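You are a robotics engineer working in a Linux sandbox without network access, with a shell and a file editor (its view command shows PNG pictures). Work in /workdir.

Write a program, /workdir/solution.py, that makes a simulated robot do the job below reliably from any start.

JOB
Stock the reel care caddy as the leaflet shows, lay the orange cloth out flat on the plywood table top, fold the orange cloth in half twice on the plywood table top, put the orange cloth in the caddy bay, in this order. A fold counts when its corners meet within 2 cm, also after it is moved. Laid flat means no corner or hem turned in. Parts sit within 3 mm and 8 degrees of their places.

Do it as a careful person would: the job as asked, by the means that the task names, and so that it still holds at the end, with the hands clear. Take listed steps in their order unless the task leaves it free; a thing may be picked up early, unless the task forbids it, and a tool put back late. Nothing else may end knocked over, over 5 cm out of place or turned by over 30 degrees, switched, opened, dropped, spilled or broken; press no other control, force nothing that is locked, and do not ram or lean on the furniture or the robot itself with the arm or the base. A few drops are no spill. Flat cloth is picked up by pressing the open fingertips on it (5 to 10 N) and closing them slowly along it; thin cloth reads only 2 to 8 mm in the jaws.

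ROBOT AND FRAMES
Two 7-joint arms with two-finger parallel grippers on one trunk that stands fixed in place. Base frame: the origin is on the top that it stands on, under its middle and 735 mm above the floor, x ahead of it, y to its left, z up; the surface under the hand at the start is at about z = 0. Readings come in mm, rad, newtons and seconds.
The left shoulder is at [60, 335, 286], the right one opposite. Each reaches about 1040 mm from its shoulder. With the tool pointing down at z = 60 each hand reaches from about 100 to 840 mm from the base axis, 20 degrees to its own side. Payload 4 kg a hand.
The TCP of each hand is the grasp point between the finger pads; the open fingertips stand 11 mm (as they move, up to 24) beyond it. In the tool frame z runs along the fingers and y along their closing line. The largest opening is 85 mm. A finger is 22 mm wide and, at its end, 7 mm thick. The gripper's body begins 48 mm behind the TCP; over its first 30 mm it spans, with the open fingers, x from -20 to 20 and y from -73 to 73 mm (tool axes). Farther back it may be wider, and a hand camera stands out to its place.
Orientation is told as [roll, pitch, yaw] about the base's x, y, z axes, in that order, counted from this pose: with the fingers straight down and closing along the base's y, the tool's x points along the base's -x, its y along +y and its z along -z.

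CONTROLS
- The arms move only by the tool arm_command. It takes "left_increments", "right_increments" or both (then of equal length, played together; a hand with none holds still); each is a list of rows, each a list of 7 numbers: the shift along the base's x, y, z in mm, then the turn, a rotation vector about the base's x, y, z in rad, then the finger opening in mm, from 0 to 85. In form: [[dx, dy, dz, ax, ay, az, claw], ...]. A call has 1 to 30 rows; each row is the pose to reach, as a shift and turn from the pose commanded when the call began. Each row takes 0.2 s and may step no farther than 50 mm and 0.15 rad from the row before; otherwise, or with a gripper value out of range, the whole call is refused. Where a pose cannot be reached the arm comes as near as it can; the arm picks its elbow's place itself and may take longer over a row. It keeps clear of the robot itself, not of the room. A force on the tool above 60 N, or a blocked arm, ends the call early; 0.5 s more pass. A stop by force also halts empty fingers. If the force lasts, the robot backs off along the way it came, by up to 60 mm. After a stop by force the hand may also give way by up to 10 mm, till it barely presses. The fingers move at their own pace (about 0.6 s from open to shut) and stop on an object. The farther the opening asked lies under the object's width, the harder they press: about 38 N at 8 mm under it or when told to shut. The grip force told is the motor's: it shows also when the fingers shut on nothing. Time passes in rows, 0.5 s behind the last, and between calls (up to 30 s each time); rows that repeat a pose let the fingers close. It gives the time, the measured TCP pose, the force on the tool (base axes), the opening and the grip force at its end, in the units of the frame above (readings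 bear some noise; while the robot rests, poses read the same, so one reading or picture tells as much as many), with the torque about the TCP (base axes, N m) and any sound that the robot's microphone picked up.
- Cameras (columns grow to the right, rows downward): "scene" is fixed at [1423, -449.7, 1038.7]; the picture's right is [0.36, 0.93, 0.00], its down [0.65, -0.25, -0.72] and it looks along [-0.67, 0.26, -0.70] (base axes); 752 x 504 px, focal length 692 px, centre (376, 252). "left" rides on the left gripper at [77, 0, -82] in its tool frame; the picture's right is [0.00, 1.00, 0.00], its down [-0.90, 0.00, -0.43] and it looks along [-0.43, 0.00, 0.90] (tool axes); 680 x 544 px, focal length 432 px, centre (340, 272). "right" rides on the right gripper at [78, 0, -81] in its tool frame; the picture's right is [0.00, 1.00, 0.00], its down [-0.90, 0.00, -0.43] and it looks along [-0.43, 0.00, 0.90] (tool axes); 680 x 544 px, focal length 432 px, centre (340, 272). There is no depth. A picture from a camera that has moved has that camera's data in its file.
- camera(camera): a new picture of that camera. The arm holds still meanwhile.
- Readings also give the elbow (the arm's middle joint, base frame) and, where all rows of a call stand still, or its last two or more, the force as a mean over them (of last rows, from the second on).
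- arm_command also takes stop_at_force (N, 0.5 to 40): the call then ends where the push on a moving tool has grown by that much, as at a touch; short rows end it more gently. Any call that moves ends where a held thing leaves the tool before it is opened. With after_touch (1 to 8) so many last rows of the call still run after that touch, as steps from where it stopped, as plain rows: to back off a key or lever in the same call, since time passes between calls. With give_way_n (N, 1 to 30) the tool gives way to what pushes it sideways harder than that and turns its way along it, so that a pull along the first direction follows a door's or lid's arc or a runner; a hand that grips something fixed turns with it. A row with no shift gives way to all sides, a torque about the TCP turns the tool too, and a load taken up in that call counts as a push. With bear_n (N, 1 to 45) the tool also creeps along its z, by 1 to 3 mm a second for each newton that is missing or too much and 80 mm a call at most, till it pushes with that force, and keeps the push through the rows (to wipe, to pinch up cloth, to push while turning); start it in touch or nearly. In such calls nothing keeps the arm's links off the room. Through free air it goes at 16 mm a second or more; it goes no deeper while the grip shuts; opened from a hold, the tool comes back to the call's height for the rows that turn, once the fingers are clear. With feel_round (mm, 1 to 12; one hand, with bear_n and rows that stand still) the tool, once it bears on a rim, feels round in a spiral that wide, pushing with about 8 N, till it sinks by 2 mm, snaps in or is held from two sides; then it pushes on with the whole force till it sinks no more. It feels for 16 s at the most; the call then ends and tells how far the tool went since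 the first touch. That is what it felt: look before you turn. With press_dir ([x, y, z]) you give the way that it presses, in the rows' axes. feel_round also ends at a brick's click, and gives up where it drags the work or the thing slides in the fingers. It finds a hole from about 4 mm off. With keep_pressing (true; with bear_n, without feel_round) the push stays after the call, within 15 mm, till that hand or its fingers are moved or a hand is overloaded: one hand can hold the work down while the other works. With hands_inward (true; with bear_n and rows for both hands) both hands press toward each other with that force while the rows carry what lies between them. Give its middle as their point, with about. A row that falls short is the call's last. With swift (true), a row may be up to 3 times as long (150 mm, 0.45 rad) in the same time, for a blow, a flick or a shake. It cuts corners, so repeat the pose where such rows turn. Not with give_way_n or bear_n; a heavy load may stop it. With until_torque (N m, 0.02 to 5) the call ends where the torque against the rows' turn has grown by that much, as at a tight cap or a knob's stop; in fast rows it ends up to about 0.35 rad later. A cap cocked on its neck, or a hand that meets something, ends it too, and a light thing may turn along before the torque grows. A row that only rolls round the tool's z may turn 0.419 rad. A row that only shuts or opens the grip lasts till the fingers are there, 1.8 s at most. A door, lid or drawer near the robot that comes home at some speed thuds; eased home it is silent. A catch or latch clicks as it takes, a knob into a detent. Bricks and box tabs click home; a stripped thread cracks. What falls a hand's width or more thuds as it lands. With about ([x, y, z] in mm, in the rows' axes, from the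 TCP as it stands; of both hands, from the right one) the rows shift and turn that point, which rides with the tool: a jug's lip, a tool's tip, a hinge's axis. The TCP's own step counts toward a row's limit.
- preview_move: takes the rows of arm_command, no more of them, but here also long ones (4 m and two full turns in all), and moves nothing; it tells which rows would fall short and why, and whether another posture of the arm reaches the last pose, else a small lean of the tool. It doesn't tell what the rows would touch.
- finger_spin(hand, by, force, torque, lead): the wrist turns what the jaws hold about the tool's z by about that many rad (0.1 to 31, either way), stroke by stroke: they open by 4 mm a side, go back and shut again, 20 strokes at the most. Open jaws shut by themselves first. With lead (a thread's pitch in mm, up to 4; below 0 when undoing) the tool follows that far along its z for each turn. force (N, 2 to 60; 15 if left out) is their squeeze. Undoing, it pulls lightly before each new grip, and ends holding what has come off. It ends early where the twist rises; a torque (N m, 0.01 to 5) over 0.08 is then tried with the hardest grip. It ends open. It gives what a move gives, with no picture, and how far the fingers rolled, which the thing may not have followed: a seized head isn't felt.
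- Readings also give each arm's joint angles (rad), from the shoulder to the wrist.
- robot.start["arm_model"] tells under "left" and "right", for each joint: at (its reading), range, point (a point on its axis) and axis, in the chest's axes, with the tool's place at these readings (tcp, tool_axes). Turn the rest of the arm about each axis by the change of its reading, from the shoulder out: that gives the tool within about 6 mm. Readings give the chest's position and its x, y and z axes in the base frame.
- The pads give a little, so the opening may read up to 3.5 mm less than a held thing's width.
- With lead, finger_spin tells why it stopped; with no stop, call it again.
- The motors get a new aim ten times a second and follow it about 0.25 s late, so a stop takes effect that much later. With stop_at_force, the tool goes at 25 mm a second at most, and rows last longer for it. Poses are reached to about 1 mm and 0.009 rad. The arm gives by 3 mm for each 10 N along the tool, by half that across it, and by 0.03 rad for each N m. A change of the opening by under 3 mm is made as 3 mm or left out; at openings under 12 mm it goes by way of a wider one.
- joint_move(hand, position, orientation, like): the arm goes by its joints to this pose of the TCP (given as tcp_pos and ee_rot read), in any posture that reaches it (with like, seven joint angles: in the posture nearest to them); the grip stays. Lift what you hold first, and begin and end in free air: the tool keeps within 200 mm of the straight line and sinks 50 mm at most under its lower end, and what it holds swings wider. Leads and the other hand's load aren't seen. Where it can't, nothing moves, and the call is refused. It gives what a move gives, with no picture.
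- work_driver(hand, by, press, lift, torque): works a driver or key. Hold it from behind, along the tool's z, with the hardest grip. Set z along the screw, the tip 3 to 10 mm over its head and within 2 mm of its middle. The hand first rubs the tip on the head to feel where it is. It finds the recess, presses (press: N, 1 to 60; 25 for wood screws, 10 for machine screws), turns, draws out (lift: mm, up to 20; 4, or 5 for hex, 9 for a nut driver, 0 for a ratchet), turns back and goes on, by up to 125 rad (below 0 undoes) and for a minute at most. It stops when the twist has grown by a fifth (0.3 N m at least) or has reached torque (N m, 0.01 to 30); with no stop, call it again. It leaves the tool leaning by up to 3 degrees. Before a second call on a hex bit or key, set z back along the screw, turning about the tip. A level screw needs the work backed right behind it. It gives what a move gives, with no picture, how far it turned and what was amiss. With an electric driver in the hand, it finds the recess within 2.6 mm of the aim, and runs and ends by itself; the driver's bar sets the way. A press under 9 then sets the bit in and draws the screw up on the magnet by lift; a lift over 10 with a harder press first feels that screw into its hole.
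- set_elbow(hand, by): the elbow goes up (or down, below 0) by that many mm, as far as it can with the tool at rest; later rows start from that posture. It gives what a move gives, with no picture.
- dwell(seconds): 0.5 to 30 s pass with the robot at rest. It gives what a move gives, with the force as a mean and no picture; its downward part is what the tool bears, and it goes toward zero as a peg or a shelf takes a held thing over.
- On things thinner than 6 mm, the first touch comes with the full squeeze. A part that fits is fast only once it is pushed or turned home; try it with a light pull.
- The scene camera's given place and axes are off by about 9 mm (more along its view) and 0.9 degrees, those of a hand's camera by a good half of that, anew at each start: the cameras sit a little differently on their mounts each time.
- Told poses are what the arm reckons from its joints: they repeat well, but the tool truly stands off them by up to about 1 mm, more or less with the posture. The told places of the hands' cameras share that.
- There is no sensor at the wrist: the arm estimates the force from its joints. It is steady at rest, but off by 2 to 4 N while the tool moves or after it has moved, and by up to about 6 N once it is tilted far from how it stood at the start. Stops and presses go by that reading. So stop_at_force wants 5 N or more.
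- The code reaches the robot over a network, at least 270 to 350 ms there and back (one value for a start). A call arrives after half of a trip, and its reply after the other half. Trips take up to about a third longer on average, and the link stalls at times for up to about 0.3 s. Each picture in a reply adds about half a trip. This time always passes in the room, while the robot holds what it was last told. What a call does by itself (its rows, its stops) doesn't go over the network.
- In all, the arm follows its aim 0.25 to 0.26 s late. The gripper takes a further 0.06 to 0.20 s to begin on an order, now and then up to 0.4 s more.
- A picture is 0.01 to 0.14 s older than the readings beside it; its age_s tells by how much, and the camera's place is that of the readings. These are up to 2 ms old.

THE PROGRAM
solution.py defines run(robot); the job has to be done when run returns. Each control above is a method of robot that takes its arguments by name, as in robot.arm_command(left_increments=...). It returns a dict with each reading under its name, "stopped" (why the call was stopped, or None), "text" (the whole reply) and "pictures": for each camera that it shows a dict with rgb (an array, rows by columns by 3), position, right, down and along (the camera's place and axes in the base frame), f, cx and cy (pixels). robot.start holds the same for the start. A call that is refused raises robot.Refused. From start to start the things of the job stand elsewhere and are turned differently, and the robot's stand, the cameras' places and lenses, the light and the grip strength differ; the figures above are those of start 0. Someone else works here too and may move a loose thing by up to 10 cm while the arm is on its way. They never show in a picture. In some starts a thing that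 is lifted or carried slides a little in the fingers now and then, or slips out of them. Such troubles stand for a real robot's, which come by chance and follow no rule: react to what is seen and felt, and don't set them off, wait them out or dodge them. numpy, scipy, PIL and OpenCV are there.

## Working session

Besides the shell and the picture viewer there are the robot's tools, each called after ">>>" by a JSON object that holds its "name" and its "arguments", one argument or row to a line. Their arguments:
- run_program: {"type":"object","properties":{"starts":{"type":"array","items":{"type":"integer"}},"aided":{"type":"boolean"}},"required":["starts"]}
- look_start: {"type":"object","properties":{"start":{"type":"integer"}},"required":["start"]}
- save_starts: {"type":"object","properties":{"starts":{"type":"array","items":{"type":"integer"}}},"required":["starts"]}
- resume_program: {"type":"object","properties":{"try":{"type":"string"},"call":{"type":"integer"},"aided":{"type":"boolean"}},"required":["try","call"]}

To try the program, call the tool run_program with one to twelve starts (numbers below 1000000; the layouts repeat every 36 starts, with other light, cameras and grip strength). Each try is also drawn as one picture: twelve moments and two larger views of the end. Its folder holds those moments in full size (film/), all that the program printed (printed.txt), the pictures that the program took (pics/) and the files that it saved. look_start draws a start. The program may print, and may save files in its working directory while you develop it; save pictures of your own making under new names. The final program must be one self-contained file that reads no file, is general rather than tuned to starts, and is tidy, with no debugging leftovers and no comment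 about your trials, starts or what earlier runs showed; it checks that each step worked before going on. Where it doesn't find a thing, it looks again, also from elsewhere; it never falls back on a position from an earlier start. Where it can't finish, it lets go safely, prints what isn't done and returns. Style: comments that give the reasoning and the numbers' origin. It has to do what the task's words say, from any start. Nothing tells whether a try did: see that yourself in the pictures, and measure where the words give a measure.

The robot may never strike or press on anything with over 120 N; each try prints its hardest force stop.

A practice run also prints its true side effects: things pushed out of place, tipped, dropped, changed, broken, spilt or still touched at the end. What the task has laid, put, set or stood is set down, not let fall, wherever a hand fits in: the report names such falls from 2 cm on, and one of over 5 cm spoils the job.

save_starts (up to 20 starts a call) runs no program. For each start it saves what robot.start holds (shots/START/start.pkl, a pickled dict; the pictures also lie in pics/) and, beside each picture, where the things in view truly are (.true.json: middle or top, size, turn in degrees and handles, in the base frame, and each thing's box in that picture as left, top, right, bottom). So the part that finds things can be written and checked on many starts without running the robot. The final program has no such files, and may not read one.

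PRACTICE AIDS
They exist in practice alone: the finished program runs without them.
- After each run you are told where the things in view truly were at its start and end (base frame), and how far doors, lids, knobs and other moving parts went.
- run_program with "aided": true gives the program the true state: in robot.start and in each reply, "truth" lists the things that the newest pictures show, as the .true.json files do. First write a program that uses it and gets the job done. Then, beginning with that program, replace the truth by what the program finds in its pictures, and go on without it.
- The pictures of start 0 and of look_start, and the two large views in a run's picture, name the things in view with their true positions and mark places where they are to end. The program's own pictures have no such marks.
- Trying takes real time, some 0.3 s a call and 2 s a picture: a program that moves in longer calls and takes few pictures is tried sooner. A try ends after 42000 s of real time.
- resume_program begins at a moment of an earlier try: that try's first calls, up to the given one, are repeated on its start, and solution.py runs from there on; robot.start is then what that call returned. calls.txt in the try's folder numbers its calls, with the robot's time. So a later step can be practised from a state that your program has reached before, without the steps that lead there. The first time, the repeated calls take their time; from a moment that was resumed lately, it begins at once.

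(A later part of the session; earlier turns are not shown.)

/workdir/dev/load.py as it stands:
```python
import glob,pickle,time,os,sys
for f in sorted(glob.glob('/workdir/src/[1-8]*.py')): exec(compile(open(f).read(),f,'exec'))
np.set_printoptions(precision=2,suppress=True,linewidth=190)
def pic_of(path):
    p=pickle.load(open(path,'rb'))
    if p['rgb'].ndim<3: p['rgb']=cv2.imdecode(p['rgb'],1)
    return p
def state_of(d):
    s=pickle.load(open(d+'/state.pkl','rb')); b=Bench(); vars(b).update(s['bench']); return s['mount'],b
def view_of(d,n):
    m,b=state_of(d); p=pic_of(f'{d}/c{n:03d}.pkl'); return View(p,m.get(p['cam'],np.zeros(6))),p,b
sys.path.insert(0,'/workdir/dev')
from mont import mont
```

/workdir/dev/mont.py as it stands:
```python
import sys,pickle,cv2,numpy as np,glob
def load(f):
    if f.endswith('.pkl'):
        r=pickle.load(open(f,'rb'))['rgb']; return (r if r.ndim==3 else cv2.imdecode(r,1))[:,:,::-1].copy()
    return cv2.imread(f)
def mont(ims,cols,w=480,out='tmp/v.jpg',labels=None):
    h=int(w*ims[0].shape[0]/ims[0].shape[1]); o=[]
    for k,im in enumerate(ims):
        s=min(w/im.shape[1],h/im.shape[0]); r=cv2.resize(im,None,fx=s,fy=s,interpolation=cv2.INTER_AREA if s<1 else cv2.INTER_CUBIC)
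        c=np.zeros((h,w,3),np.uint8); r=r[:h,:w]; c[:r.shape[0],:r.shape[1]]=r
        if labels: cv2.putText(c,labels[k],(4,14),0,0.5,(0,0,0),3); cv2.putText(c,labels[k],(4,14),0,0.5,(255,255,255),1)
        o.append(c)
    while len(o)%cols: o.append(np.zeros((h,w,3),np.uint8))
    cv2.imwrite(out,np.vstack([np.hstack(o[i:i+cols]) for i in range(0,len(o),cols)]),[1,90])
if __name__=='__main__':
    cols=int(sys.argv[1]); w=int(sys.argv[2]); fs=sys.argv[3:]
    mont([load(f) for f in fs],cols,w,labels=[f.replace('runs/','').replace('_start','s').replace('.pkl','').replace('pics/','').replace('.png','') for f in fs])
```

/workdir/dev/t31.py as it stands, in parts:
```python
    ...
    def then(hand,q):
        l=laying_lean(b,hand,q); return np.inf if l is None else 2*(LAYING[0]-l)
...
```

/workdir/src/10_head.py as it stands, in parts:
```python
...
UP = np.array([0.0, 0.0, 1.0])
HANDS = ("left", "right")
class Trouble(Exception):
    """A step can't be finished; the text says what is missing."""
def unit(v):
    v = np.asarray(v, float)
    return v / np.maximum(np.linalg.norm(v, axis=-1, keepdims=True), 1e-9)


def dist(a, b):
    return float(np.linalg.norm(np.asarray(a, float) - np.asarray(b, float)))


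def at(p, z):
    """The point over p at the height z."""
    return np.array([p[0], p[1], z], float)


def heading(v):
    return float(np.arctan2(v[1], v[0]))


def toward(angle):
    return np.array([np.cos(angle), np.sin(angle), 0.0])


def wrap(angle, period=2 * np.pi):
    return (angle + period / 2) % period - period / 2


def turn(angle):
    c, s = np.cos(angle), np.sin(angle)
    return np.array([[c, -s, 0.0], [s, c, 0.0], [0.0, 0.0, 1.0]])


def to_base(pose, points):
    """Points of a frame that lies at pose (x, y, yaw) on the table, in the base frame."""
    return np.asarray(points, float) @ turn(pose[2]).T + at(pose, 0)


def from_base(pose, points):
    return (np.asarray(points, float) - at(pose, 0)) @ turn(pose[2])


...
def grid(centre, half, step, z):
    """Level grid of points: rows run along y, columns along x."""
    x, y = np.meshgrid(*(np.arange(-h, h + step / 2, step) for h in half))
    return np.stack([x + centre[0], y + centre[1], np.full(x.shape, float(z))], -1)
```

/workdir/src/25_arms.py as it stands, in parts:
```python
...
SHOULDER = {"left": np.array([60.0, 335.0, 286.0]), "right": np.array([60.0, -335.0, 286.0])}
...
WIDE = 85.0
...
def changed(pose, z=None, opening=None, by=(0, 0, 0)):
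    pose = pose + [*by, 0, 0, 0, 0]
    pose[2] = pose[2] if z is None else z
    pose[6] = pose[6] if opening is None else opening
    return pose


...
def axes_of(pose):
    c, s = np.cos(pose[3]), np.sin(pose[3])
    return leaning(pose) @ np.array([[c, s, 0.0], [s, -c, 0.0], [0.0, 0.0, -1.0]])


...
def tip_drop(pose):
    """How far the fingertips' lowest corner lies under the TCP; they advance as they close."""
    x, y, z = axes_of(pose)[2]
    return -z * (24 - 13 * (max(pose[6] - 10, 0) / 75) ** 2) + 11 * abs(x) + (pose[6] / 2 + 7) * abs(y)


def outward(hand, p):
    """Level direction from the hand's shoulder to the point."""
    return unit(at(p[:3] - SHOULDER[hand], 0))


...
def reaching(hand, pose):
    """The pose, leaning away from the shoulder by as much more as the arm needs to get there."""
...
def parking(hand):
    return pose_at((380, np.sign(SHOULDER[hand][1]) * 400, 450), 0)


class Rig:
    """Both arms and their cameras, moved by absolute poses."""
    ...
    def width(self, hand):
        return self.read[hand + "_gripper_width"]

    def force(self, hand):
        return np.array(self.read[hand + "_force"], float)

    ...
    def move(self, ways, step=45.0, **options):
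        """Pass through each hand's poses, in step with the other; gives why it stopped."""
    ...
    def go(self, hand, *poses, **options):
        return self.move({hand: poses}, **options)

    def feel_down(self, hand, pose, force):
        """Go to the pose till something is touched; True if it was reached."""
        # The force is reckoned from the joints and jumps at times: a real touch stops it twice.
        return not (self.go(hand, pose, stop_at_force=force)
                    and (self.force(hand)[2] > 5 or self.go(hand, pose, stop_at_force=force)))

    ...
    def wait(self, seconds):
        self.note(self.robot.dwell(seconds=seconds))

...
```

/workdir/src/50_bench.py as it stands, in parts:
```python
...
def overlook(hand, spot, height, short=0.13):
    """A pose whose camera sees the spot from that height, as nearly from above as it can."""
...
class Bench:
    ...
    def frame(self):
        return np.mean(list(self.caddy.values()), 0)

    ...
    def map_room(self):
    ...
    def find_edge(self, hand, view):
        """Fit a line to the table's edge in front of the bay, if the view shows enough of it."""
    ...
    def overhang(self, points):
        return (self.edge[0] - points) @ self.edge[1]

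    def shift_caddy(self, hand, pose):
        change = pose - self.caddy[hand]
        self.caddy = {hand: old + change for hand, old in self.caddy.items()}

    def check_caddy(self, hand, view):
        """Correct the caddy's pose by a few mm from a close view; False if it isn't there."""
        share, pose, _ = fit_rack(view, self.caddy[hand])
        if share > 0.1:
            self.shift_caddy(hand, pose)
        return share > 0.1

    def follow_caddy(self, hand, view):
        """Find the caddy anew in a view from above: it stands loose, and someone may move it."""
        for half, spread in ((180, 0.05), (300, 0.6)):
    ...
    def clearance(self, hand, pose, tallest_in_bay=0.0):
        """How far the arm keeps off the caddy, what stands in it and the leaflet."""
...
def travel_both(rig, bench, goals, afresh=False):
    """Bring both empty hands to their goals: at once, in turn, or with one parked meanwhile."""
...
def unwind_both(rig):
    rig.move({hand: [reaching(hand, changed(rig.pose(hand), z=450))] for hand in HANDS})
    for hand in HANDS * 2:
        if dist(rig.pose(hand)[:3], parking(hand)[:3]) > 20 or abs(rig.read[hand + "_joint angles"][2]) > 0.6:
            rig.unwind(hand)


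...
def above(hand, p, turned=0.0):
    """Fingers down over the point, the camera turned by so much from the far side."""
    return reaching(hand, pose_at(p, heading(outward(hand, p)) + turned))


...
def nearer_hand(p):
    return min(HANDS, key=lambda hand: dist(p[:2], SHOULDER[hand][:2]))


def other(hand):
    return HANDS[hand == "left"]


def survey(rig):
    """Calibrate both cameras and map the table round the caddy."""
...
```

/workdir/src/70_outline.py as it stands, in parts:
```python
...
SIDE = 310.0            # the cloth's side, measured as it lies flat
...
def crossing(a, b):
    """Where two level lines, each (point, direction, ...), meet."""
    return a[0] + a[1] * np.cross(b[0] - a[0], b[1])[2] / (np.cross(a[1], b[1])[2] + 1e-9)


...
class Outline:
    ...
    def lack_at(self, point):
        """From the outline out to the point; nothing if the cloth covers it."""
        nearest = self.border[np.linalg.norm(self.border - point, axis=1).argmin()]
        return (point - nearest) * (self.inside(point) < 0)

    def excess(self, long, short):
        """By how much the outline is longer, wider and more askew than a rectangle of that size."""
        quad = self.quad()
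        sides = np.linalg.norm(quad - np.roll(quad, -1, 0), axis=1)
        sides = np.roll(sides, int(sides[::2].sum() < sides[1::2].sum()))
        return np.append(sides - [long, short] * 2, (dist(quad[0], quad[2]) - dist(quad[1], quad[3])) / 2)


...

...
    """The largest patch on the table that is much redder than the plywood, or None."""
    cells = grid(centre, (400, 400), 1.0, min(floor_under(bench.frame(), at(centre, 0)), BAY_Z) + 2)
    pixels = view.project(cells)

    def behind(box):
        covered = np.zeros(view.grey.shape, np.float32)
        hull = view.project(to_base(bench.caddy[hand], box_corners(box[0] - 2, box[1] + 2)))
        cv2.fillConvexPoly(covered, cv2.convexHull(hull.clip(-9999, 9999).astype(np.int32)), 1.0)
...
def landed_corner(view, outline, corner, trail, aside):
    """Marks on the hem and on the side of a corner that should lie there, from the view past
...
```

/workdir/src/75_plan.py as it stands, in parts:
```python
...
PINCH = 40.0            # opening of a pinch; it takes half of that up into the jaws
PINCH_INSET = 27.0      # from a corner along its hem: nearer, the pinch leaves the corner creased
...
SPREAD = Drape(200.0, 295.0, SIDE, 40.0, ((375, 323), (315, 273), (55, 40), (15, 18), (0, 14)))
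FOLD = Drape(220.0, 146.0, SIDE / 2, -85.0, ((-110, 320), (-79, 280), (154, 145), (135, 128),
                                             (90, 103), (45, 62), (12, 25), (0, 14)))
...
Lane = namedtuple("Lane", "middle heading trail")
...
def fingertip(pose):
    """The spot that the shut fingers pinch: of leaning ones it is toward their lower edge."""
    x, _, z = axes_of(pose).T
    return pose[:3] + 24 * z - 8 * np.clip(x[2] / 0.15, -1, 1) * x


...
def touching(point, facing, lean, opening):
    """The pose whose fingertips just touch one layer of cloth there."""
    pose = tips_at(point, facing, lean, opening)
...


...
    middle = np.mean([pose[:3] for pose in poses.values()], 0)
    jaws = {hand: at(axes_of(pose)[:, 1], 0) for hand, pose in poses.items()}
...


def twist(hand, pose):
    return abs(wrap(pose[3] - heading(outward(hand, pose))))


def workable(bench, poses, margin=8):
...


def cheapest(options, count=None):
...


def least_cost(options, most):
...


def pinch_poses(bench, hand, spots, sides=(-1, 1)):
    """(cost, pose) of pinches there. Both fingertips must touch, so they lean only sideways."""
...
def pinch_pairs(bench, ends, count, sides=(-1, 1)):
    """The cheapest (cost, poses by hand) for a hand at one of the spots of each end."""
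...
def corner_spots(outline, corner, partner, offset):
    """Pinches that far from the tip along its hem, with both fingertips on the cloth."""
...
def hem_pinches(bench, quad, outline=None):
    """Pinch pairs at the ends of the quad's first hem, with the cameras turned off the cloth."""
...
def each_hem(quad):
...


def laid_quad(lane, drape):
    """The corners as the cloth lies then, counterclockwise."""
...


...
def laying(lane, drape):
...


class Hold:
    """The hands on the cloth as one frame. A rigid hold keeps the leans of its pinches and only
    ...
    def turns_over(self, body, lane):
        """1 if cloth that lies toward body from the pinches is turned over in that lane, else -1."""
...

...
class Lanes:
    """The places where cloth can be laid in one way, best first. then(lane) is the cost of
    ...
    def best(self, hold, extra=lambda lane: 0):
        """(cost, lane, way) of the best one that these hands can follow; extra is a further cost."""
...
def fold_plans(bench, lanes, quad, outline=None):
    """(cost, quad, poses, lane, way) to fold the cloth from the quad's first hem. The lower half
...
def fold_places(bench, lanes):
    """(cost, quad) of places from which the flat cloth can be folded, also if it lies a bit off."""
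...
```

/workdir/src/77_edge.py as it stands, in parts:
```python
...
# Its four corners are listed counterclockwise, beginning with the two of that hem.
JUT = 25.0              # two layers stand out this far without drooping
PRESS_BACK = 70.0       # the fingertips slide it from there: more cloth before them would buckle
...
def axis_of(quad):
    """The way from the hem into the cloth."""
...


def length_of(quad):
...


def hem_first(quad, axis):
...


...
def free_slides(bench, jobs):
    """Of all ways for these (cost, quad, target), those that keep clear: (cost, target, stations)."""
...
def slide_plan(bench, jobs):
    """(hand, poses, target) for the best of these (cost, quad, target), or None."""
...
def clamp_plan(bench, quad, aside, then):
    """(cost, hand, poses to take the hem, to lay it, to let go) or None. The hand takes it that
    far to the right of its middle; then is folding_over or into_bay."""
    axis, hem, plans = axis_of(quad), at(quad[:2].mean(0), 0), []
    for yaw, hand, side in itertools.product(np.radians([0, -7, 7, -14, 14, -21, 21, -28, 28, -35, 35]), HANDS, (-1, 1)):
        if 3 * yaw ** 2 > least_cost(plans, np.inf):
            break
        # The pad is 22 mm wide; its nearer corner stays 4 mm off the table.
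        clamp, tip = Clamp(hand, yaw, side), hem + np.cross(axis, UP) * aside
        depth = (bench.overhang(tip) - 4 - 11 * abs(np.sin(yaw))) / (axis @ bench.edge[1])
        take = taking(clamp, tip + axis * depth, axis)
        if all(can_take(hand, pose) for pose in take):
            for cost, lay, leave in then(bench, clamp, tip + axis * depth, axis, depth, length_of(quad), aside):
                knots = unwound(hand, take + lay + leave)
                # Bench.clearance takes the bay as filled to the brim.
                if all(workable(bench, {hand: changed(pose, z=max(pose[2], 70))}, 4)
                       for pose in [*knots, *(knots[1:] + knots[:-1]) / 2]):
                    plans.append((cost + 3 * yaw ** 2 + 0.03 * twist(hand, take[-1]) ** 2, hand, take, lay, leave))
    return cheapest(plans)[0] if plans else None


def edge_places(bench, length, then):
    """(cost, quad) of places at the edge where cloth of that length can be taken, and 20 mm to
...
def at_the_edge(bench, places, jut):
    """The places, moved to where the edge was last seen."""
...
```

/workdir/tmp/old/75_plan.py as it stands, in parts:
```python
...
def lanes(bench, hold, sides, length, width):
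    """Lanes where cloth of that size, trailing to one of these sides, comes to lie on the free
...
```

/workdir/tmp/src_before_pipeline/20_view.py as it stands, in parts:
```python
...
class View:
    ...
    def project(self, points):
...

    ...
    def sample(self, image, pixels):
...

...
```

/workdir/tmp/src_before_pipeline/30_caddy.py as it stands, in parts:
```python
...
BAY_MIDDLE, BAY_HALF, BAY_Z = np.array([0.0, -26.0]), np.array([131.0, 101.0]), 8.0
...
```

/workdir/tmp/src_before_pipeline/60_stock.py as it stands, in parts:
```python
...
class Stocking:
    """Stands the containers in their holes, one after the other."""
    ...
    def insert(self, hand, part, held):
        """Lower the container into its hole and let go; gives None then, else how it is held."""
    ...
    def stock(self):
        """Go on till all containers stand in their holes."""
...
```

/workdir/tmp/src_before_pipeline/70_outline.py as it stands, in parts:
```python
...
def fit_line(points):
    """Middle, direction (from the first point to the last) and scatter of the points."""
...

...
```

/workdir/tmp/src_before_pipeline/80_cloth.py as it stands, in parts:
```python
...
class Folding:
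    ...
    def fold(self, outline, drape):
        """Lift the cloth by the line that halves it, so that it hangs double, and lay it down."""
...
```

```bash
cd /workdir; git status 2>/dev/null | head -3; mkdir -p tmp/old; mv src/80_cloth.py tmp/old/80_cloth_old.py
cat > src/80_handling.py <<'EOF'
# ------------------------------------------------------------------ handling the cloth

class Handling:
    """The looks and moves that all work on the cloth is made of."""

    def __init__(self, rig, bench):
        self.rig, self.bench = rig, bench
        self.spot = None      # where the cloth was last seen or laid

    def alone(self, hand, goal):
        """One hand goes to the goal, the other out of its way."""
        return travel_both(self.rig, self.bench, {hand: goal, other(hand): parking(other(hand))})

    def view_of(self, spot, height):
        """(hand, view) of the spot from that height, or from the next that is clear; or None."""
        hand = nearer_hand(spot)
        for height in range(height, 601, 40):
            pose = overlook(hand, spot, height, 0.25)
            if pose is not None and self.bench.clearance(hand, pose) > 15 and self.alone(hand, pose):
                view = self.rig.look(hand)
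                self.bench.find_edge(hand, view)
                return hand, view
        return None

    def look_at(self, spot, height):
        seen = self.view_of(spot, height)
        return seen and see_cloth(self.bench, *seen, spot)

    def look(self, height=520):
        """Look down on the cloth till a picture shows all of it; search the table if need be."""
        spots = [to_base(self.bench.frame(), (u, v, 0)) for u, v in
                 ((380, 0), (380, -250), (380, 250), (0, -250), (-380, 0))]
        spots = [self.spot] * (self.spot is not None) + spots
        for _ in range(9):
            outline = self.look_at(spots.pop(0), height) if spots else None
            if outline is not None:
                self.spot = outline.centre
                if outline.whole or height == 600:
                    return outline
                spots.insert(0, outline.centre)
            height = 600
        raise Trouble("the cloth wasn't found")

    def holding(self, hand):
        return self.rig.opening[hand] == 0 and self.rig.width(hand) > 1.1

    def touch_down(self, poses):
        """Bring the fingertips to 5 mm over these poses; False if they can't get there."""
        hover = {hand: reaching(hand, changed(pose, by=70 * UP)) for hand, pose in poses.items()}
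        if not travel_both(self.rig, self.bench, {hand: hover.get(hand, parking(hand)) for hand in HANDS}):
            return False
        for up, step in ((22, 45), (5, 8)):
            self.rig.move({hand: [changed(pose, by=up * UP)] for hand, pose in poses.items()}, step)
        return True

    def bear(self, changes, force, steps):
        """Press the fingertips on the table while each hand goes to its (opening, shift)."""
        ways = {}
        for hand, (opening, shift) in changes.items():
            here = self.rig.pose(hand)
            ways[hand] = [here] * 7    # the push takes over a second to build up
            for share in np.minimum(np.arange(1, steps + 3) / steps, 1):
                pose = changed(here, opening=here[6] + (opening - here[6]) * share, by=shift * share)
                ways[hand].append(changed(pose, by=UP * (tip_drop(pose) - tip_drop(here))))
        self.rig.move(ways, bear_n=force, press_dir=[0, 0, -1])

    def pinch(self, poses, rigid=True):
        """Press the open fingertips on the cloth and close them slowly; gives the hold or None."""
        rig = self.rig
        if not self.touch_down(poses):
            return None
        # The cloth between two hands can't stretch: the inner fingertips stay where they are.
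        self.bear({hand: (0, way * PINCH / 2) for hand, way in inward(poses).items()}, 8, 5)
        hold = Hold({hand: rig.pose(hand) for hand in poses}, rigid)
        rig.move({hand: [changed(rig.pose(hand), by=12 * UP)] for hand in poses})
        if all(map(self.holding, poses)):
            return hold
        self.smooth_out(poses)
        return None

    def withdraw(self, hands, opening, away=np.zeros(3)):
        rig = self.rig
        rig.move({hand: [changed(rig.pose(hand), opening=opening)] * 2
                  + [reaching(hand, changed(rig.pose(hand), opening=opening, by=by))
                     for by in (away + 15 * UP, away + 100 * UP)] for hand in hands}, 25)

    def smooth_out(self, hands):
        """Undo the pinches: the fingertips press on the cloth as they open, and pull it flat."""
        rig, opening = self.rig, PINCH + 8
        rig.move({hand: [changed(rig.pose(hand), by=-8 * UP)] for hand in hands}, 8)
        ways = inward({hand: rig.pose(hand) for hand in hands})
        self.bear({hand: (opening, -way * opening / 2) for hand, way in ways.items()}, 5, 6)
        self.withdraw(hands, opening)

    def follow(self, ways, step):
        """Carry the cloth along each hand's poses. Where it slips out of a hand the call ends;
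        then go on, so that the other hand still lays it down."""
        hand, first = next(iter(ways)), 0
        for _ in range(3):
            if not self.rig.move({hand: way[first:] for hand, way in ways.items()}, step):
                break
            spans = [dist(pose[:3], self.rig.pose(hand)[:3]) for pose in ways[hand][first:]]
            first += min(np.argmin(spans) + 1, len(spans) - 1)

    def carry(self, hold, places, step=22.0):
        """Move the hold through these (middle, heading) places."""
        stations = [hold.poses(*place) for place in places]
        self.follow({hand: [poses[hand] for poses in stations] for hand in hold.hands}, step)
        hold.middle, hold.heading = places[-1]

    def slide(self, jobs):
        """Slide the cloth for the best of these (cost, quad, target), with two fingertips pressed
        on it; gives that target and the angle turned, or None."""
        rig, plan = self.rig, slide_plan(self.bench, jobs)
        if plan is None or not self.touch_down({plan[0]: plan[1][0]}):
            return None
        hand, poses, target = plan
        for first in range(0, len(poses) - 1, 12):   # so many fit in one call
            here = rig.pose(hand)
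            way = [changed(pose, by=UP * (here[2] - poses[first][2])) for pose in poses[first + 1:first + 13]]
            rig.go(hand, *[here] * 5, *way, step=30, bear_n=5, press_dir=[0, 0, -1])
        rig.go(hand, *(reaching(hand, changed(rig.pose(hand), by=up * UP)) for up in (25, 70)))
        self.spot = target.mean(0)
        return target, poses[-1][3] - poses[0][3]


EOF
cat > src/82_spread.py <<'EOF'
# ----------------------------------------------------------------- spreading the cloth

PATIENCE = 2400.0       # seconds after which no new attempt is begun


class Spreading(Handling):
    """Lays the cloth out flat, where it can be taken up for the first fold."""

    def __init__(self, rig, bench):
        super().__init__(rig, bench)
        self.front = UP       # the way to the hem that was held last, if any
        self.chance = np.random.default_rng(0)   # so that a choice that fails isn't repeated
        self.lanes = Lanes(bench, SPREAD, lambda lane: least_cost(
            [pair for hem in each_hem(laid_quad(lane, SPREAD)) for pair in hem_pinches(bench, hem)], 5))

    def stretch(self, hold):
        """Move the hands apart till the cloth between them is taut."""
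        rig, along, widest = self.rig, toward(hold.heading), 1.3 * SIDE
        for _ in range(8):
            hold.span = widest
            rig.move({hand: [pose] for hand, pose in hold.poses(hold.middle, hold.heading).items()},
                     22, stop_at_force=6)
            hold.span = dist(*(fingertip(rig.pose(hand)) for hand in HANDS))
            pull = (rig.force("left") - rig.force("right")) @ along / 2
            if pull > 2.5 or hold.span > widest - 5 or not all(map(self.holding, HANDS)):
                break
        hold.span -= 4 + 2 * max(pull, 0)   # the arms give by about 1 mm a newton each

    def lay(self, hold, way, lane):
        """Follow the way that Hold.way_to gave, or its end; its last five places are the lane."""
        self.carry(hold, way[:-4])
        self.rig.wait(0.5)   # till it hangs still
        self.carry(hold, way[-4:], 18)
        self.spot, self.front = laid_quad(lane, SPREAD).mean(0), -lane.trail

    def spread_plans(self, outline, flip):
        """Ways to hang the cloth from two tips, best first: neighbouring true corners are best.
        flip is the merit of laying it with its other face up."""
        pairs, plans = [], []
        for a, b in itertools.combinations(outline.corners(), 2):
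            apart = dist(a.point, b.point) / SIDE
            merit = a.score + b.score + 0.7 * min(apart, 1) - 8 * max(apart - 1.03, 0)
            pairs += [(self.chance.normal(0, 0.05) - merit, a, b)] * (apart > 0.4)
        for flaw, a, b in cheapest(pairs):
            if flaw + 0.15 > least_cost(plans, np.inf):
                break
            ends = [corner_spots(outline, a, b.point, PINCH_INSET), corner_spots(outline, b, a.point, PINCH_INSET)]
            for cost, poses in pinch_pairs(self.bench, ends, 2):
                hold = Hold(poses, False)
                hold.span, body = max(hold.span, 220), (outline.centre - hold.middle) / 80

                def over(lane):
                    return np.clip(hold.turns_over(body, lane), -1, 1)

                extra, lane, way = self.lanes.best(hold, lambda lane: abs(flip) - flip * over(lane))
                if lane:
                    plans.append((flaw + 0.1 * cost + 0.05 * extra, poses, lane, way, over(lane)))
        return cheapest(plans)

    def spread(self, outline, flip):
        """Hang the cloth from two pinches, stretch it and lay it down."""
        plans = self.spread_plans(outline, flip)
        if not plans:
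            self.drag(outline)
            return
        _, poses, lane, way, turned_over = plans[0]
        hold = self.pinch(poses, False)
        if hold is None:
            return
        easiest = min(range(2, len(way) - 4), key=lambda k: max(
            dist(way[k][0], shoulder) for shoulder in SHOULDER.values()))
        self.carry(hold, way[:easiest + 1])
        if all(map(self.holding, HANDS)):
            self.stretch(hold)
        self.lay(hold, way[easiest:], lane)
        if turned_over > 0.3:
            self.withdraw(HANDS, 16, -30 * lane.trail)   # brushes the held hem forward
        else:
            self.smooth_out(HANDS)

    def drag(self, outline):
        """With one hand, hang the cloth from a tip and lay it where both arms reach it."""
        options = [(cost - 3 * corner.score, hand, pose) for corner in outline.corners() for hand in HANDS
                   for cost, pose in pinch_poses(self.bench, hand, corner_spots(
                       outline, corner, outline.centre, 15))[:2]]
        for _, hand, pose in cheapest(options, 8):
            _, lane, way = self.lanes.best(Hold({hand: pose}, False))
            if lane:
                hold = self.pinch({hand: pose}, False)
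                if hold:
                    self.lay(hold, way, lane)
                    self.withdraw([hand], PINCH)
                return
        raise Trouble("the cloth lies where no hand can pinch it")

    def sweep(self, point, lack):
        """Brush what is turned over there outward with the shut fingertips, and press it flat."""
        rig, out, options = self.rig, unit(lack), []
        ends = [point - lack * 2 - out * 30, point - out * 9]
        for hand, turned, far, tilt in itertools.product(HANDS, (0, -1, 1), np.arange(0, 1, 0.1), (0, 0.3)):
            lean = outward(hand, point) * far + out * tilt
            poses = [touching(at(p, 0), heading(outward(hand, point)) + turned, lean, 0) for p in ends]
            if all(workable(self.bench, {hand: changed(pose, by=UP * up)}, 2)
                   for pose in poses for up in (0, 40)):
                options.append((far + tilt + 0.1 * abs(turned), hand, poses))
        for _, hand, (first, last) in cheapest(options, 1):
            if self.alone(hand, changed(first, by=40 * UP)):
                rig.go(hand, changed(first, by=6 * UP), changed(last, by=4 * UP), step=12)
                self.bear({hand: (0, out * 4)}, 5, 1)
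                rig.go(hand, changed(rig.pose(hand), by=40 * UP))

    def tidy(self, outline):
        """Turn out the corners and hems of cloth that is nearly flat; gives its outline once it
        lies flat, else None."""
        def total(faults):
            return sum(np.linalg.norm(lack) for _, lack in faults)

        earlier = None
        # A crease springs back to 55 degrees when ironed, which leaves a corner 8 mm short.
        for allowed in (7, 12, 12):
            square = outline.square(self.front)
            if square is None:
                break
            faults = [(point, outline.lack_at(point)) for a, b in zip(square, np.roll(square, 1, 0))
                      for point in np.linspace(a, b, 5)[1:-1]]
            faults = [fault for fault in faults if total([fault]) > 12]
            # Seen aslant a raised corner seems to lie flat, so look at each from straight above.
            for corner in square:
                if earlier is None or any(dist(corner, point) < 100 for point, _ in earlier):
                    fault = corner, (self.look_at(corner, 220) or outline).lack_at(corner)
                    faults += [fault] * int(total([fault]) > allowed)
            if not faults:
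                return outline
            if earlier and total(faults) > total(earlier) - 8:
                break
            for fault in faults:
                self.sweep(*fault)
            outline, earlier = self.look(), faults
        return None

    def flatten(self):
        """Spread the cloth till it lies flat; gives its outline then."""
        while self.rig.read["clock"] < PATIENCE:
            outline = self.look()
            if outline.square(self.front) is None:
                self.spread(outline, -6.0)
                continue
            flat = self.tidy(outline)
            if flat:
                return flat
            # What brushing doesn't turn out is tucked under, and must be brought to the top.
            self.spread(self.look(), 6.0)
        raise Trouble("the cloth doesn't come to lie flat")


EOF
cat > src/85_fold.py <<'EOF'
# ------------------------------------------------------- folding and stowing the cloth

def well_folded(outline, length):
    """Layers that lie apart make the outline larger than the folded cloth, or askew."""
    return np.abs(outline.excess(length, SIDE / 2)).max() < 24


class Folding(Handling):
    """Folds the flat cloth twice and lays it in the bay."""

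    def __init__(self, rig, bench):
        super().__init__(rig, bench)
        self.loose = None     # from the folded cloth's middle toward its loose corners
        for u in (200, 0, 400, -200):
            if bench.edge is None:
                self.view_of(to_base(bench.frame(), (u, -300, 0)), 440)
        if bench.edge is None:
            raise Trouble("the table's edge wasn't found")
        self.places = {folding_over: edge_places(bench, SIDE, folding_over)}
        self.lanes = Lanes(bench, FOLD, lambda lane: least_cost(itertools.islice(free_slides(bench, [
            (cost, end, place) for end in each_hem(laid_quad(lane, FOLD))[1::2]
            for cost, place in self.places[folding_over][::2]]), 1), 15))

    def landed_hem(self, lane, width):
        """The frame of the hem that has landed, from what the cameras see past the held one."""
        corners, hems, middles = laid_quad(lane, FOLD)[:2], [], []
        for hand in HANDS:
            corner = min(corners, key=lambda corner: dist(corner, self.rig.pose(hand)[:3]))
            aside, view = unit(corner - corners.mean(0)), self.rig.look(hand)
            outline = see_cloth(self.bench, hand, view, corner, 0.04)
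            seen = outline and landed_corner(view, outline, corner, lane.trail, aside)
            if seen:
                hems.append(seen[0])
                middles.append(seen[1] - aside * width / 2)
        if len(hems) < 2:
            return None
        line = fit_line(np.vstack(hems))
        trail = np.cross(UP, line[1])
        trail *= np.sign(trail @ lane.trail)
        return np.append(crossing(line, (np.mean(middles, 0), trail))[:2], heading(trail))

    def first_fold(self, outline):
        """Hang the cloth by one hem, land its lower half, and lay the held hem on the landed one.
        Gives the outline of the folded cloth, or None."""
        bench, hems = self.bench, each_hem(outline.quad())
        plans = [plan for quad in hems for plan in fold_plans(bench, self.lanes, quad, outline)]
        if not plans:
            self.slide([(cost, quad, target) for cost, place in fold_places(bench, self.lanes)
                        for quad in hems for target in each_hem(place)])
            return None
        _, quad, poses, lane, way = cheapest(plans)[0]
        hold = self.pinch(poses)
        if hold is None:
            return None
        hem = np.append(quad[:2, :2].mean(0), heading(axis_of(quad)))
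        middle, angle = from_base(hem, hold.middle), hold.heading - hem[2]
        self.carry(hold, way[:-7])
        self.rig.wait(0.5)   # till it hangs still
        for places in (way[-7:-3], way[-3:-2]):   # from the second the cameras see more of it
            self.carry(hold, places, 20)
            hem = self.landed_hem(lane, dist(*quad[2:]))
            if hem is not None:
                lane = Lane(to_base(hem, middle), hem[2] + angle, toward(hem[2]))
                break
        self.carry(hold, laying(lane, FOLD)[-4:], 18)
        self.smooth_out(HANDS)
        self.spot, self.loose = laid_quad(lane, FOLD).mean(0), -lane.trail
        outline = self.look(360)
        return outline if well_folded(outline, SIDE) else None

    def to_the_edge(self, quads, then, jut):
        """Slide the cloth till the first hem of one of these quads juts over the table's edge.
        Gives its quad then and the plan to take it there, or None."""
        bench, length = self.bench, length_of(quads[0])
        for _ in range(5):
            slid = self.slide([(cost, quad, target) for quad in quads
                               for cost, target in at_the_edge(bench, self.places[then], jut)])
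            if slid is None:
                break
            self.loose = turn(slid[1]) @ self.loose
            quad = hem_first(self.look(360).quad(), axis_of(slid[0]))
            axis = axis_of(quad)
            quad[:2] -= axis * max(length - length_of(quad) - 8, 0)   # what hangs down doesn't show
            quads = [quad]
            if abs(bench.overhang(quad[:2]).mean() - jut) < 5.5 and axis @ bench.edge[1] > np.cos(0.12):
                # The loose corners stray least if the hand is a little nearer to them.
                plan = clamp_plan(bench, quad, 13 * np.sign(np.cross(axis, UP) @ self.loose), then)
                if plan:
                    return quad, *plan[1:]
        return None

    def by_the_faces(self, quads, then, thickness):
        """Take a hem between the pads at the table's edge and lay it as then plans it. All its
        layers are held if the jaws read that thickness. True if that was done."""
        rig = self.rig
        for jut in (JUT, JUT + 6):
            plan = self.to_the_edge(quads, then, jut)
            if plan is None or not self.alone(plan[1], plan[2][0]):
                break
            quad, hand, take, lay, leave = plan
            rig.go(hand, *take[1:-1])
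            if rig.go(hand, take[-1], stop_at_force=10):   # the reckoned force jumps at times
                rig.go(hand, take[-1], stop_at_force=10)
            rig.go(hand, *(changed(rig.pose(hand), opening=opening) for opening in (34, 20, 0, 0)))
            if rig.width(hand) > thickness:
                self.follow({hand: lay[:-5]}, 18)
                rig.wait(0.5)   # till it hangs still
                self.follow({hand: lay[-5:]}, 13)
                rig.go(hand, *leave, step=10)
                return True
            rig.go(hand, take[-1], *take[::-1], step=25)
            quads = [hem_first(self.look(360).quad(), axis_of(quad))]
        return False

    def second_fold(self, outline):
        """Lay one end of the strip on the other. Gives the outline of the folded cloth, or None."""
        end = hem_first(outline.quad(), np.cross(UP, self.loose))
        if not self.by_the_faces([end, np.roll(end, 2, 0)], folding_over, 1.8):
            return None
        self.spot = self.spot + self.bench.edge[1] * SIDE / 4
        outline = self.look(320)
        return outline if well_folded(outline, SIDE / 2) else None

    def stow(self, outline):
        """Carry the cloth by the side where all four layers end, and lay it in the bay."""
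        bench, quad = self.bench, hem_first(outline.quad(), -self.loose)
        self.loose = self.loose + bench.edge[1]
        seen = self.view_of(to_base(bench.frame(), (0, 40, 0)), 360)
        if seen:
            bench.follow_caddy(*seen)
        self.places[into_bay] = edge_places(bench, SIDE / 2, into_bay)
        if not self.by_the_faces([quad], into_bay, 3.8):
            return False
        self.spot = to_base(bench.frame(), at(BAY_MIDDLE, 0))
        outline = self.look(320)
        local = from_base(bench.frame(), outline.border)[:, :2] - BAY_MIDDLE
        return (np.abs(local) < BAY_HALF + 6).all() and well_folded(outline, SIDE / 2)


EOF
cat > src/90_run.py <<'EOF'
# ----------------------------------------------------------------------------- the job

def put_cloth_away(rig, bench, steps):
    """Spread, fold and stow the cloth; a step that fails its check is begun again from flat."""
    bench.map_room()
    spreading, folding = Spreading(rig, bench), Folding(rig, bench)
    while True:
        steps[:] = STEPS[1:]
        done = spreading.flatten()
        for step in (folding.first_fold, folding.second_fold, folding.stow):
            del steps[0]
            folding.spot = done.centre
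            done = step(done)
            if not done:
                break
        else:
            steps.clear()
            return
        spreading.spot = folding.spot


STEPS = ["stocking the caddy", "laying the cloth flat", "its first fold", "its second fold",
         "putting it in the bay"]


def let_go_safely(rig):
    """Lower whatever is still held till it rests, and open the fingers."""
    for hand in HANDS:
        pose = rig.pose(hand)
        if rig.read[hand + "_grip_force"] > 8 and rig.width(hand) > 1.1:
            rig.feel_down(hand, changed(pose, z=tip_drop(pose) + 4), 6)
            rig.go(hand, changed(rig.pose(hand), opening=min(rig.width(hand) + 20, WIDE)))


def run(robot):
    rig, steps = Rig(robot), list(STEPS)
    try:
        bench = survey(rig)
        Stocking(rig, bench).stock()
        put_cloth_away(rig, bench, steps)
        travel_both(rig, bench, {hand: parking(hand) for hand in HANDS})
    except Exception as trouble:   # whatever it was, the hands must end empty and clear
        print(f"Not done: {', '.join(steps)} ({trouble})")
        let_go_safely(rig)
        unwind_both(rig)
EOF
python3 - <<'EOF'
import re
p='/workdir/src/70_outline.py'; s=open(p).read()
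s=s.replace("def see_cloth(view, bench, hand, centre, least=0.08):","def see_cloth(bench, hand, view, centre, least=0.08):"); open(p,'w').write(s)
p='/workdir/src/75_plan.py'; s=open(p).read()
s=s.replace('''def twist(hand, pose):''','''def inward(poses):
    """For each hand, the part along its jaws of the way toward the other hand."""
    middle = np.mean([pose[:3] for pose in poses.values()], 0)
    jaws = {hand: at(axes_of(pose)[:, 1], 0) for hand, pose in poses.items()}
    return {hand: jaws[hand] * (jaws[hand] @ unit(at(middle - pose[:3], 0))) for hand, pose in poses.items()}


def twist(hand, pose):''')
open(p,'w').write(s)
p='/workdir/src/50_bench.py'; s=open(p).read()
s=s.replace('''                self.shift_caddy(hand, pose)
                return True
        return False
''','''                self.shift_caddy(hand, pose)
                self.map_room()
                return True
        return False
''')
open(p,'w').write(s)
EOF
grep -n "inward" src/77_edge.py | head
```

```text
158:    middle, inward = bench.edge
159:    quads = [rectangle(middle + np.cross(inward, UP) * along - inward * JUT, inward, length, SIDE / 2)
168:    inward = bench.edge[1]
170:    return [(cost, rectangle(hem + inward * (bench.overhang(hem) - jut), inward, length, SIDE / 2))
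```

```bash
cd /workdir; python3 - <<'EOF'
p='/workdir/src/75_plan.py'; s=open(p).read()
s=s.replace("def inward(poses):","def toward_each_other(poses):"); open(p,'w').write(s)
p='/workdir/src/80_handling.py'; s=open(p).read()
s=s.replace("in inward(poses).items()","in toward_each_other(poses).items()").replace("ways = inward(","ways = toward_each_other(")
s=s.replace('''            if not self.rig.move({hand: way[first:] for hand, way in ways.items()}, step):
                break''','''            stopped = self.rig.move({hand: way[first:] for hand, way in ways.items()}, step)
            if "left the tool" not in (stopped or ""):
                break''')
open(p,'w').write(s)
p='/workdir/src/82_spread.py'; s=open(p).read()
s=s.replace('''    def flatten(self):
        """Spread the cloth till it lies flat; gives its outline then."""
        while''','''    def flatten(self, anew):
        """Spread the cloth till it lies flat, at least once if anew; gives its outline then."""
        if anew:
            self.spread(self.look(), -6.0)
        while''')
open(p,'w').write(s)
p='/workdir/src/90_run.py'; s=open(p).read()
s=s.replace('''    while True:
        steps[:] = STEPS[1:]
        done = spreading.flatten()
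''','''    for attempt in itertools.count():
        steps[:] = STEPS[1:]
        done = spreading.flatten(attempt % 3 == 2)   # it may lie flat where it can't be folded
''')
open(p,'w').write(s)
EOF
cat > dev/t42.py <<'EOF'
exec(open('/workdir/dev/load.py').read())
for d in sorted(glob.glob('runs/009_start*'))+['runs/041_start6','runs/043_start6','runs/044_start6']:
    out=[]
    for f in sorted(glob.glob(d+'/c*.pkl'))[:24]:
        n=int(f[-7:-4]); p=pic_of(f)
        if p['cam']=='scene': continue
        v,p,b=view_of(d,n); b.edge=None; t=time.time(); b.find_edge(p['cam'],v)
        if b.edge is not None:
            m=from_base(b.frame(),b.edge[0]); out.append('%d%s u%.0f v%.1f a%.3f'%(n,p['cam'][0],m[0],m[1],wrap(heading(b.edge[1])-b.frame()[2]-np.pi/2)))
    print(d[5:],b.frame(),' | '.join(out))
EOF
python3 dev/t42.py
```

```text
009_start0 [445.07  -2.46   0.  ] 5l u-120 v-398.6 a-0.003 | 19r u108 v-399.4 a0.002 | 30r u477 v-399.5 a0.005
009_start1 [ 313.51 -102.84   -0.79] 28r u322 v-399.1 a0.004
009_start15 [ 313.28 -104.03   -0.79] 31r u161 v-400.5 a0.002
009_start2 [444.99  -2.54  -0.  ] 5l u-115 v-399.4 a0.002 | 19r u135 v-399.3 a0.003 | 30r u460 v-398.1 a0.003
009_start24 [394.69  -3.15   0.  ] 5l u-96 v-399.9 a-0.001 | 19r u190 v-399.7 a0.006 | 30r u465 v-401.5 a-0.001
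009_start3 [444.57  -2.92  -0.  ] 5l u-125 v-400.1 a0.002 | 19r u135 v-399.2 a0.003 | 30r u460 v-397.7 a-0.001
009_start31 [ 276.51 -209.03   -0.79] 28r u462 v-399.0 a0.005
009_start33 [ 277.58 -209.1    -0.78] 28r u456 v-400.1 a0.007
009_start4 [444.18  -1.7   -0.  ] 5l u-115 v-400.7 a-0.001 | 19r u130 v-398.3 a0.005 | 30r u465 v-398.3 a0.003
009_start5 [394.27  -2.53   0.  ] 5l u-90 v-399.0 a-0.000 | 19r u183 v-400.6 a-0.004 | 30r u465 v-402.0 a0.001
009_start6 [445.13  -2.75  -0.  ] 5l u-115 v-398.9 a-0.002 | 19r u125 v-399.7 a0.001 | 30r u460 v-399.6 a0.005
009_start7 [444.78  -1.59   0.  ] 5l u-120 v-398.9 a0.002 | 19r u145 v-399.6 a0.004 | 30r u465 v-399.9 a0.004
041_start6 [445.13  -2.75  -0.  ] 2r u427 v-399.7 a0.003 | 4r u461 v-399.4 a0.003 | 12r u222 v-399.6 a0.000 | 14r u189 v-399.4 a-0.000 | 16r u189 v-399.3 a-0.001 | 18r u181 v-399.8 a0.000 | 20r u181 v-399.5 a0.000 | 22r u189 v-399.7 a0.000 | 24r u181 v-399.3 a-0.000 | 26r u181 v-399.9 a0.000 | 28r u189 v-399.8 a-0.000
043_start6 [445.13  -2.75  -0.  ] 2r u415 v-399.6 a0.003 | 4r u420 v-399.2 a0.002 | 12r u33 v-399.6 a-0.001 | 20r u39 v-399.6 a-0.000 | 28r u32 v-400.0 a-0.000 | 40r u405 v-399.1 a0.002 | 49r u335 v-399.7 a-0.001 | 51r u238 v-399.8 a-0.001
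044_start6 [445.13  -2.75  -0.  ] 2r u235 v-399.8 a0.000 | 10r u5 v-400.0 a0.000 | 29r u165 v-399.5 a0.001 | 37r u60 v-400.0 a0.000 | 45r u5 v-400.0 a0.000
```

```bash
cd /workdir; python3 - <<'EOF'
exec(open('/workdir/dev/load.py').read())
p=pic_of('runs/044_start6/c010.pkl')
for t in p['truth']: print({k:v for k,v in t.items() if k not in('box',)})
import json
for t in json.load(open(glob.glob('start0/pics/000_scene*true.json')[0])) if glob.glob('start0/pics/000_scene*true.json') else []: print(t)
v,p,b=view_of('runs/044_start6',10)
cells=grid((600,-400),(150,40),0.25,0); im=v.sample(v.rgb,v.project(cells)); im=np.ascontiguousarray(im)
for y in (-397,-402.4): r=int((y+440)*4); im[r,::8]=(255,0,0)
cv2.imwrite('tmp/v.jpg',im[::-1,:,::-1]); print(v.p)
EOF
```

```text
{'name': 'grease jar', 'centre': [515.0, -77.0, 32.0], 'size': [38.0, 38.0, 47.0], 'yaw': 42.0, 'tilt': 0, 'foot_top_z': [8.0, 55.0]}
{'name': 'polish jar', 'centre': [375.0, -77.0, 36.0], 'size': [33.0, 33.0, 55.0], 'yaw': -42.0, 'tilt': 0, 'foot_top_z': [8.0, 63.0]}
{'name': 'cleaner bottle', 'centre': [445.0, -80.0, 52.0], 'size': [29.0, 29.0, 87.0], 'yaw': 0.0, 'tilt': 0, 'foot_top_z': [8.0, 95.0]}
{'name': 'reel oil bottle', 'centre': [540.0, 8.0, 49.0], 'size': [25.0, 25.0, 81.0], 'yaw': 57.0, 'tilt': 0, 'foot_top_z': [8.0, 89.0]}
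{'name': 'swab tube', 'centre': [413.0, 6.0, 49.0], 'size': [21.0, 21.0, 82.0], 'yaw': -19.0, 'tilt': 0, 'foot_top_z': [8.0, 90.0]}
{'name': 'wax stick', 'centre': [350.0, 3.0, 40.0], 'size': [17.0, 17.0, 64.0], 'yaw': -57.0, 'tilt': 0, 'foot_top_z': [8.0, 72.0]}
{'name': 'graphite tube', 'centre': [477.0, 10.0, 46.0], 'size': [14.0, 14.0, 75.0], 'yaw': 19.0, 'tilt': 0, 'foot_top_z': [8.0, 83.0]}
{'name': 'orange cloth', 'centre': [602.0, -338.0, 4.0], 'corners': [[677.0, -418.0, 4.0], [677.0, -263.0, 1.0], [521.0, -262.0, 3.0], [518.0, -417.0, 9.0]], 'top_z': 16.0, 'own_corners': [[678.0, -266.0, 4.0], [678.0, -267.0, 3.0], [677.0, -263.0, 1.0], [680.0, -269.0, 5.0]], 'lies_open': 0.26}
{'name': 'plywood table top', 'top': [445.0, -2.0, 0.0], 'size': [1210.0, 790.0], 'yaw': 0.0}
{'name': 'caddy bay', 'top': [445.0, -28.0, 8.0], 'size': [262.0, 202.0], 'yaw': 0.0}
{'name': 'caddy leaflet', 'centre': [471.0, 262.0, 133.0], 'size': [420.0, 193.0, 265.0], 'yaw': -5.0, 'tilt': 0, 'foot_top_z': [0.0, 265.0]}
{'name': 'reel care caddy', 'centre': [445.0, -2.0, 14.0], 'size': [278.0, 270.0, 28.0], 'yaw': 0.0, 'tilt': 0, 'foot_top_z': [0.0, 28.0]}
[ 558.64 -342.33  328.67]
```

View /workdir/tmp/v.jpg

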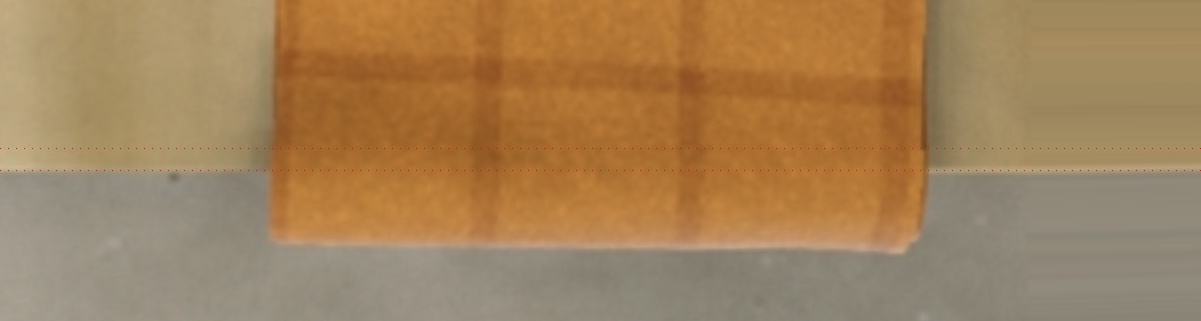

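```bash
cd /workdir; grep -B3 -A6 'at edge' runs/044_start6/log.txt runs/042_start6/log.txt runs/041_start6/log.txt -h | grep -v picture | cut -c1-200; grep -h '^grip' runs/04[1-4]_start6/log.txt
```

```text
  #13 348s/113r   | r [ 603.  -458.6    6.8] F[3 1 4] w50.4 g0 q3,5,6,7 [-0.1 -0.9  1.7  0.9] ez289
  #14 350s/118r   | r [ 601.7 -423.9    7. ] F[3 0 3] w50.4 g0 q3,5,6,7 [-0.1 -1.   1.7  1. ] ez308
TRUTH #15 at edge      gaps [1, 3, 3, 4, 4, 7] x [0, -1, 3, -3] y [0, 0, 1, -2] z [4, 3, 1, 5] at [678.0, -266.0] top 16.0 open 0.26 w [85.2, 50.4]
  #16 352s/143r   | r [ 602.3 -426.8    7.3] F[ 3 -3  3] w5.1 g24 q3,5,6,7 [-0.1 -1.   1.7  1. ] ez313
TRUTH #17 gripped      gaps [2, 4, 5, 5, 5, 9] x [1, 0, 4, -4] y [0, 1, 1, -1] z [5, 3, 1, 6] at [680.0, -271.0] top 24.0 open 0.26 w [85.2, 5.1]
  #18 358s/220r   | r [ 601.5 -328.7  207.5] F[0 1 0] w4.5 g24 q3,5,6,7 [ 0.5 -0.3  0.9  0.3] ez648
TRUTH #19 hang         gaps [4, 6, 8, 9, 12, 14] x [4, -2, -8, 6] y [1, 1, -4, 1] z [48, 47, 51, 51] at [675.0, -338.0] top 205.0 open 0.06 w [85.2, 4.5]
--
  #48 421s/522r   | r [ 580.  -458.8    6.8] F[3 0 3] w50.1 g0 q3,5,6,7 [ 0.1 -1.1  1.8  1. ] ez309
  #49 422s/525r   | r [ 580.5 -424.     7.1] F[3 0 3] w50.1 g0 q3,5,6,7 [ 0.  -1.1  1.7  1.1] ez326
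TRUTH #50 at edge      gaps [2, 2, 4, 13, 13, 14] x [-3, -4, 8, -2] y [-2, -1, 7, -3] z [3, 1, 1, 5] at [525.0, -412.0] top 16.0 open 0.27 w [85.2, 50.1]
  #51 425s/541r   | r [ 580.9 -426.7    8.3] F[ 3 -3  6] w4.5 g24 q3,5,6,7 [ 0.  -1.1  1.7  1.1] ez324
TRUTH #52 gripped      gaps [2, 2, 4, 13, 15, 15] x [-3, -3, 8, -2] y [-2, -1, 7, -3] z [6, 4, 1, 8] at [526.0, -415.0] top 17.0 open 0.26 w [85.2, 4.5]
  #53 430s/591r   | r [ 580.1 -329.6  212.3] F[0 2 0] w4.5 g23 q3,5,6,7 [ 0.7 -0.4  0.9  0.4] ez652
TRUTH #54 hang         gaps [2, 6, 8, 13, 19, 20] x [4, -2, -8, 6] y [-3, 0, 7, -4] z [202, 200, 190, 202] at [525.0, -324.0] top 203.0 open 0.08 w [85.2, 4.5]
grip [ 757.02 -404.75    0.  ] -0.09401961622630343
grip [ 606.64 -401.19    0.  ] 16.359015811274098
grip [ 585.03 -401.19    0.  ] 14.566287730479843
```

```bash
cd /workdir; python3 - <<'EOF'
p='/workdir/src/77_edge.py'; s=open(p).read()
s=s.replace("JUT = 25.0              # two layers stand out this far without drooping","JUT = 23.0              # two layers stand out this far without drooping much")
s=s.replace("its nearer corner stays 4 mm off the table.","its nearer corner stays 2.5 mm off the table.").replace("(bench.overhang(tip) - 4 - 11","(bench.overhang(tip) - 2.5 - 11")
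open(p,'w').write(s)
p='/workdir/src/85_fold.py'; s=open(p).read()
s=s.replace("if abs(bench.overhang(quad[:2]).mean() - jut) < 5.5 and","if -3.5 < bench.overhang(quad[:2]).mean() - jut < 6 and")
open(p,'w').write(s)
EOF
cat > dev/t43.py <<'EOF'
exec(open('/workdir/dev/load.py').read())
ims=[]; X=np.eye(3)[0]
for n in (16,17):
    v,p,b=view_of('runs/035_start6',n); h=p['cam']; print(h,p['read'][h+'_tcp_pos'],[t['own_corners'] for t in p['truth'] if t['name']=='orange cloth'])
    for off in ((0,0,0),(25,20,0),(-25,-20,0)):
        corner=(np.array([739,126,0.]) if h=='left' else np.array([744,-184,0.]))+off; aside=np.array([0,1. if h=='left' else -1,0])
        t=time.time(); ol=see_cloth(b,h,v,corner,0.04); r=ol and landed_corner(v,ol,corner,-X,aside); print(off, r and (r[0].mean(0),len(r[0]),r[1]), time.time()-t)
    im=v.rgb.copy()
    if ol: cv2.polylines(im,[v.project(ol.border).astype(np.int32)],True,(0,255,0),1)
    if r:
        for q in [*r[0],r[1]]: cv2.circle(im,tuple(v.project(q).astype(int).tolist()),3,(0,0,255),-1)
    ims.append(im)
cv2.imwrite('tmp/v.jpg',np.hstack(ims)[...,::-1])
EOF
python3 dev/t43.py
```

```text
Traceback (most recent call last):
  File "/workdir/dev/t43.py", line 4, in <module>
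    v,p,b=view_of('runs/035_start6',n); h=p['cam']; print(h,p['read'][h+'_tcp_pos'],[t['own_corners'] for t in p['truth'] if t['name']=='orange cloth'])
                                                            ~~~~~~~~~^^^^^^^^^^^^^^
KeyError: 'left_tcp_pos'
```

View /workdir/tmp/v.jpg

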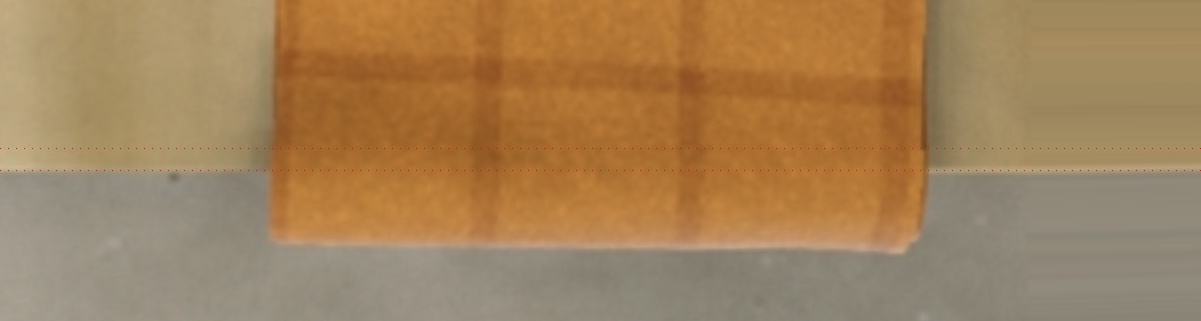

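```bash
cd /workdir; sed -i "s/p\['read'\]\[h+'_tcp_pos'\]/v.p,list(p['read'])/" dev/t43.py; python3 dev/t43.py
```

```text
left [643.62  70.49 268.64] ['stopped', 'text', 'taken'] [[[657.0, -152.0, 115.0], [657.0, 75.0, 117.0], [739.0, 126.0, 3.0], [744.0, -184.0, 1.0]]]
(0, 0, 0) (array([737.33,  66.  ,   0.  ]), 9, array([715., 127.,   0.])) 0.17586779594421387
(25, 20, 0) (array([738.11,  86.  ,   0.  ]), 9, array([716., 127.,   0.])) 0.1182711124420166
(-25, -20, 0) (array([737.,  46.,   0.]), 9, array([715., 127.,   0.])) 0.10921239852905273
right [ 649.63 -149.12  276.23] ['stopped', 'text', 'taken'] [[[657.0, -153.0, 115.0], [657.0, 75.0, 117.0], [739.0, 126.0, 3.0], [744.0, -184.0, 1.0]]]
(0, 0, 0) (array([ 743.67, -124.  ,    0.  ]), 9, array([ 722., -184.,    0.])) 0.12810087203979492
(25, 20, 0) (array([ 742.56, -104.  ,    0.  ]), 9, array([ 721., -184.,    0.])) 0.11774921417236328
(-25, -20, 0) (array([ 743.89, -144.  ,    0.  ]), 9, array([ 722., -184.,    0.])) 0.11043119430541992
```

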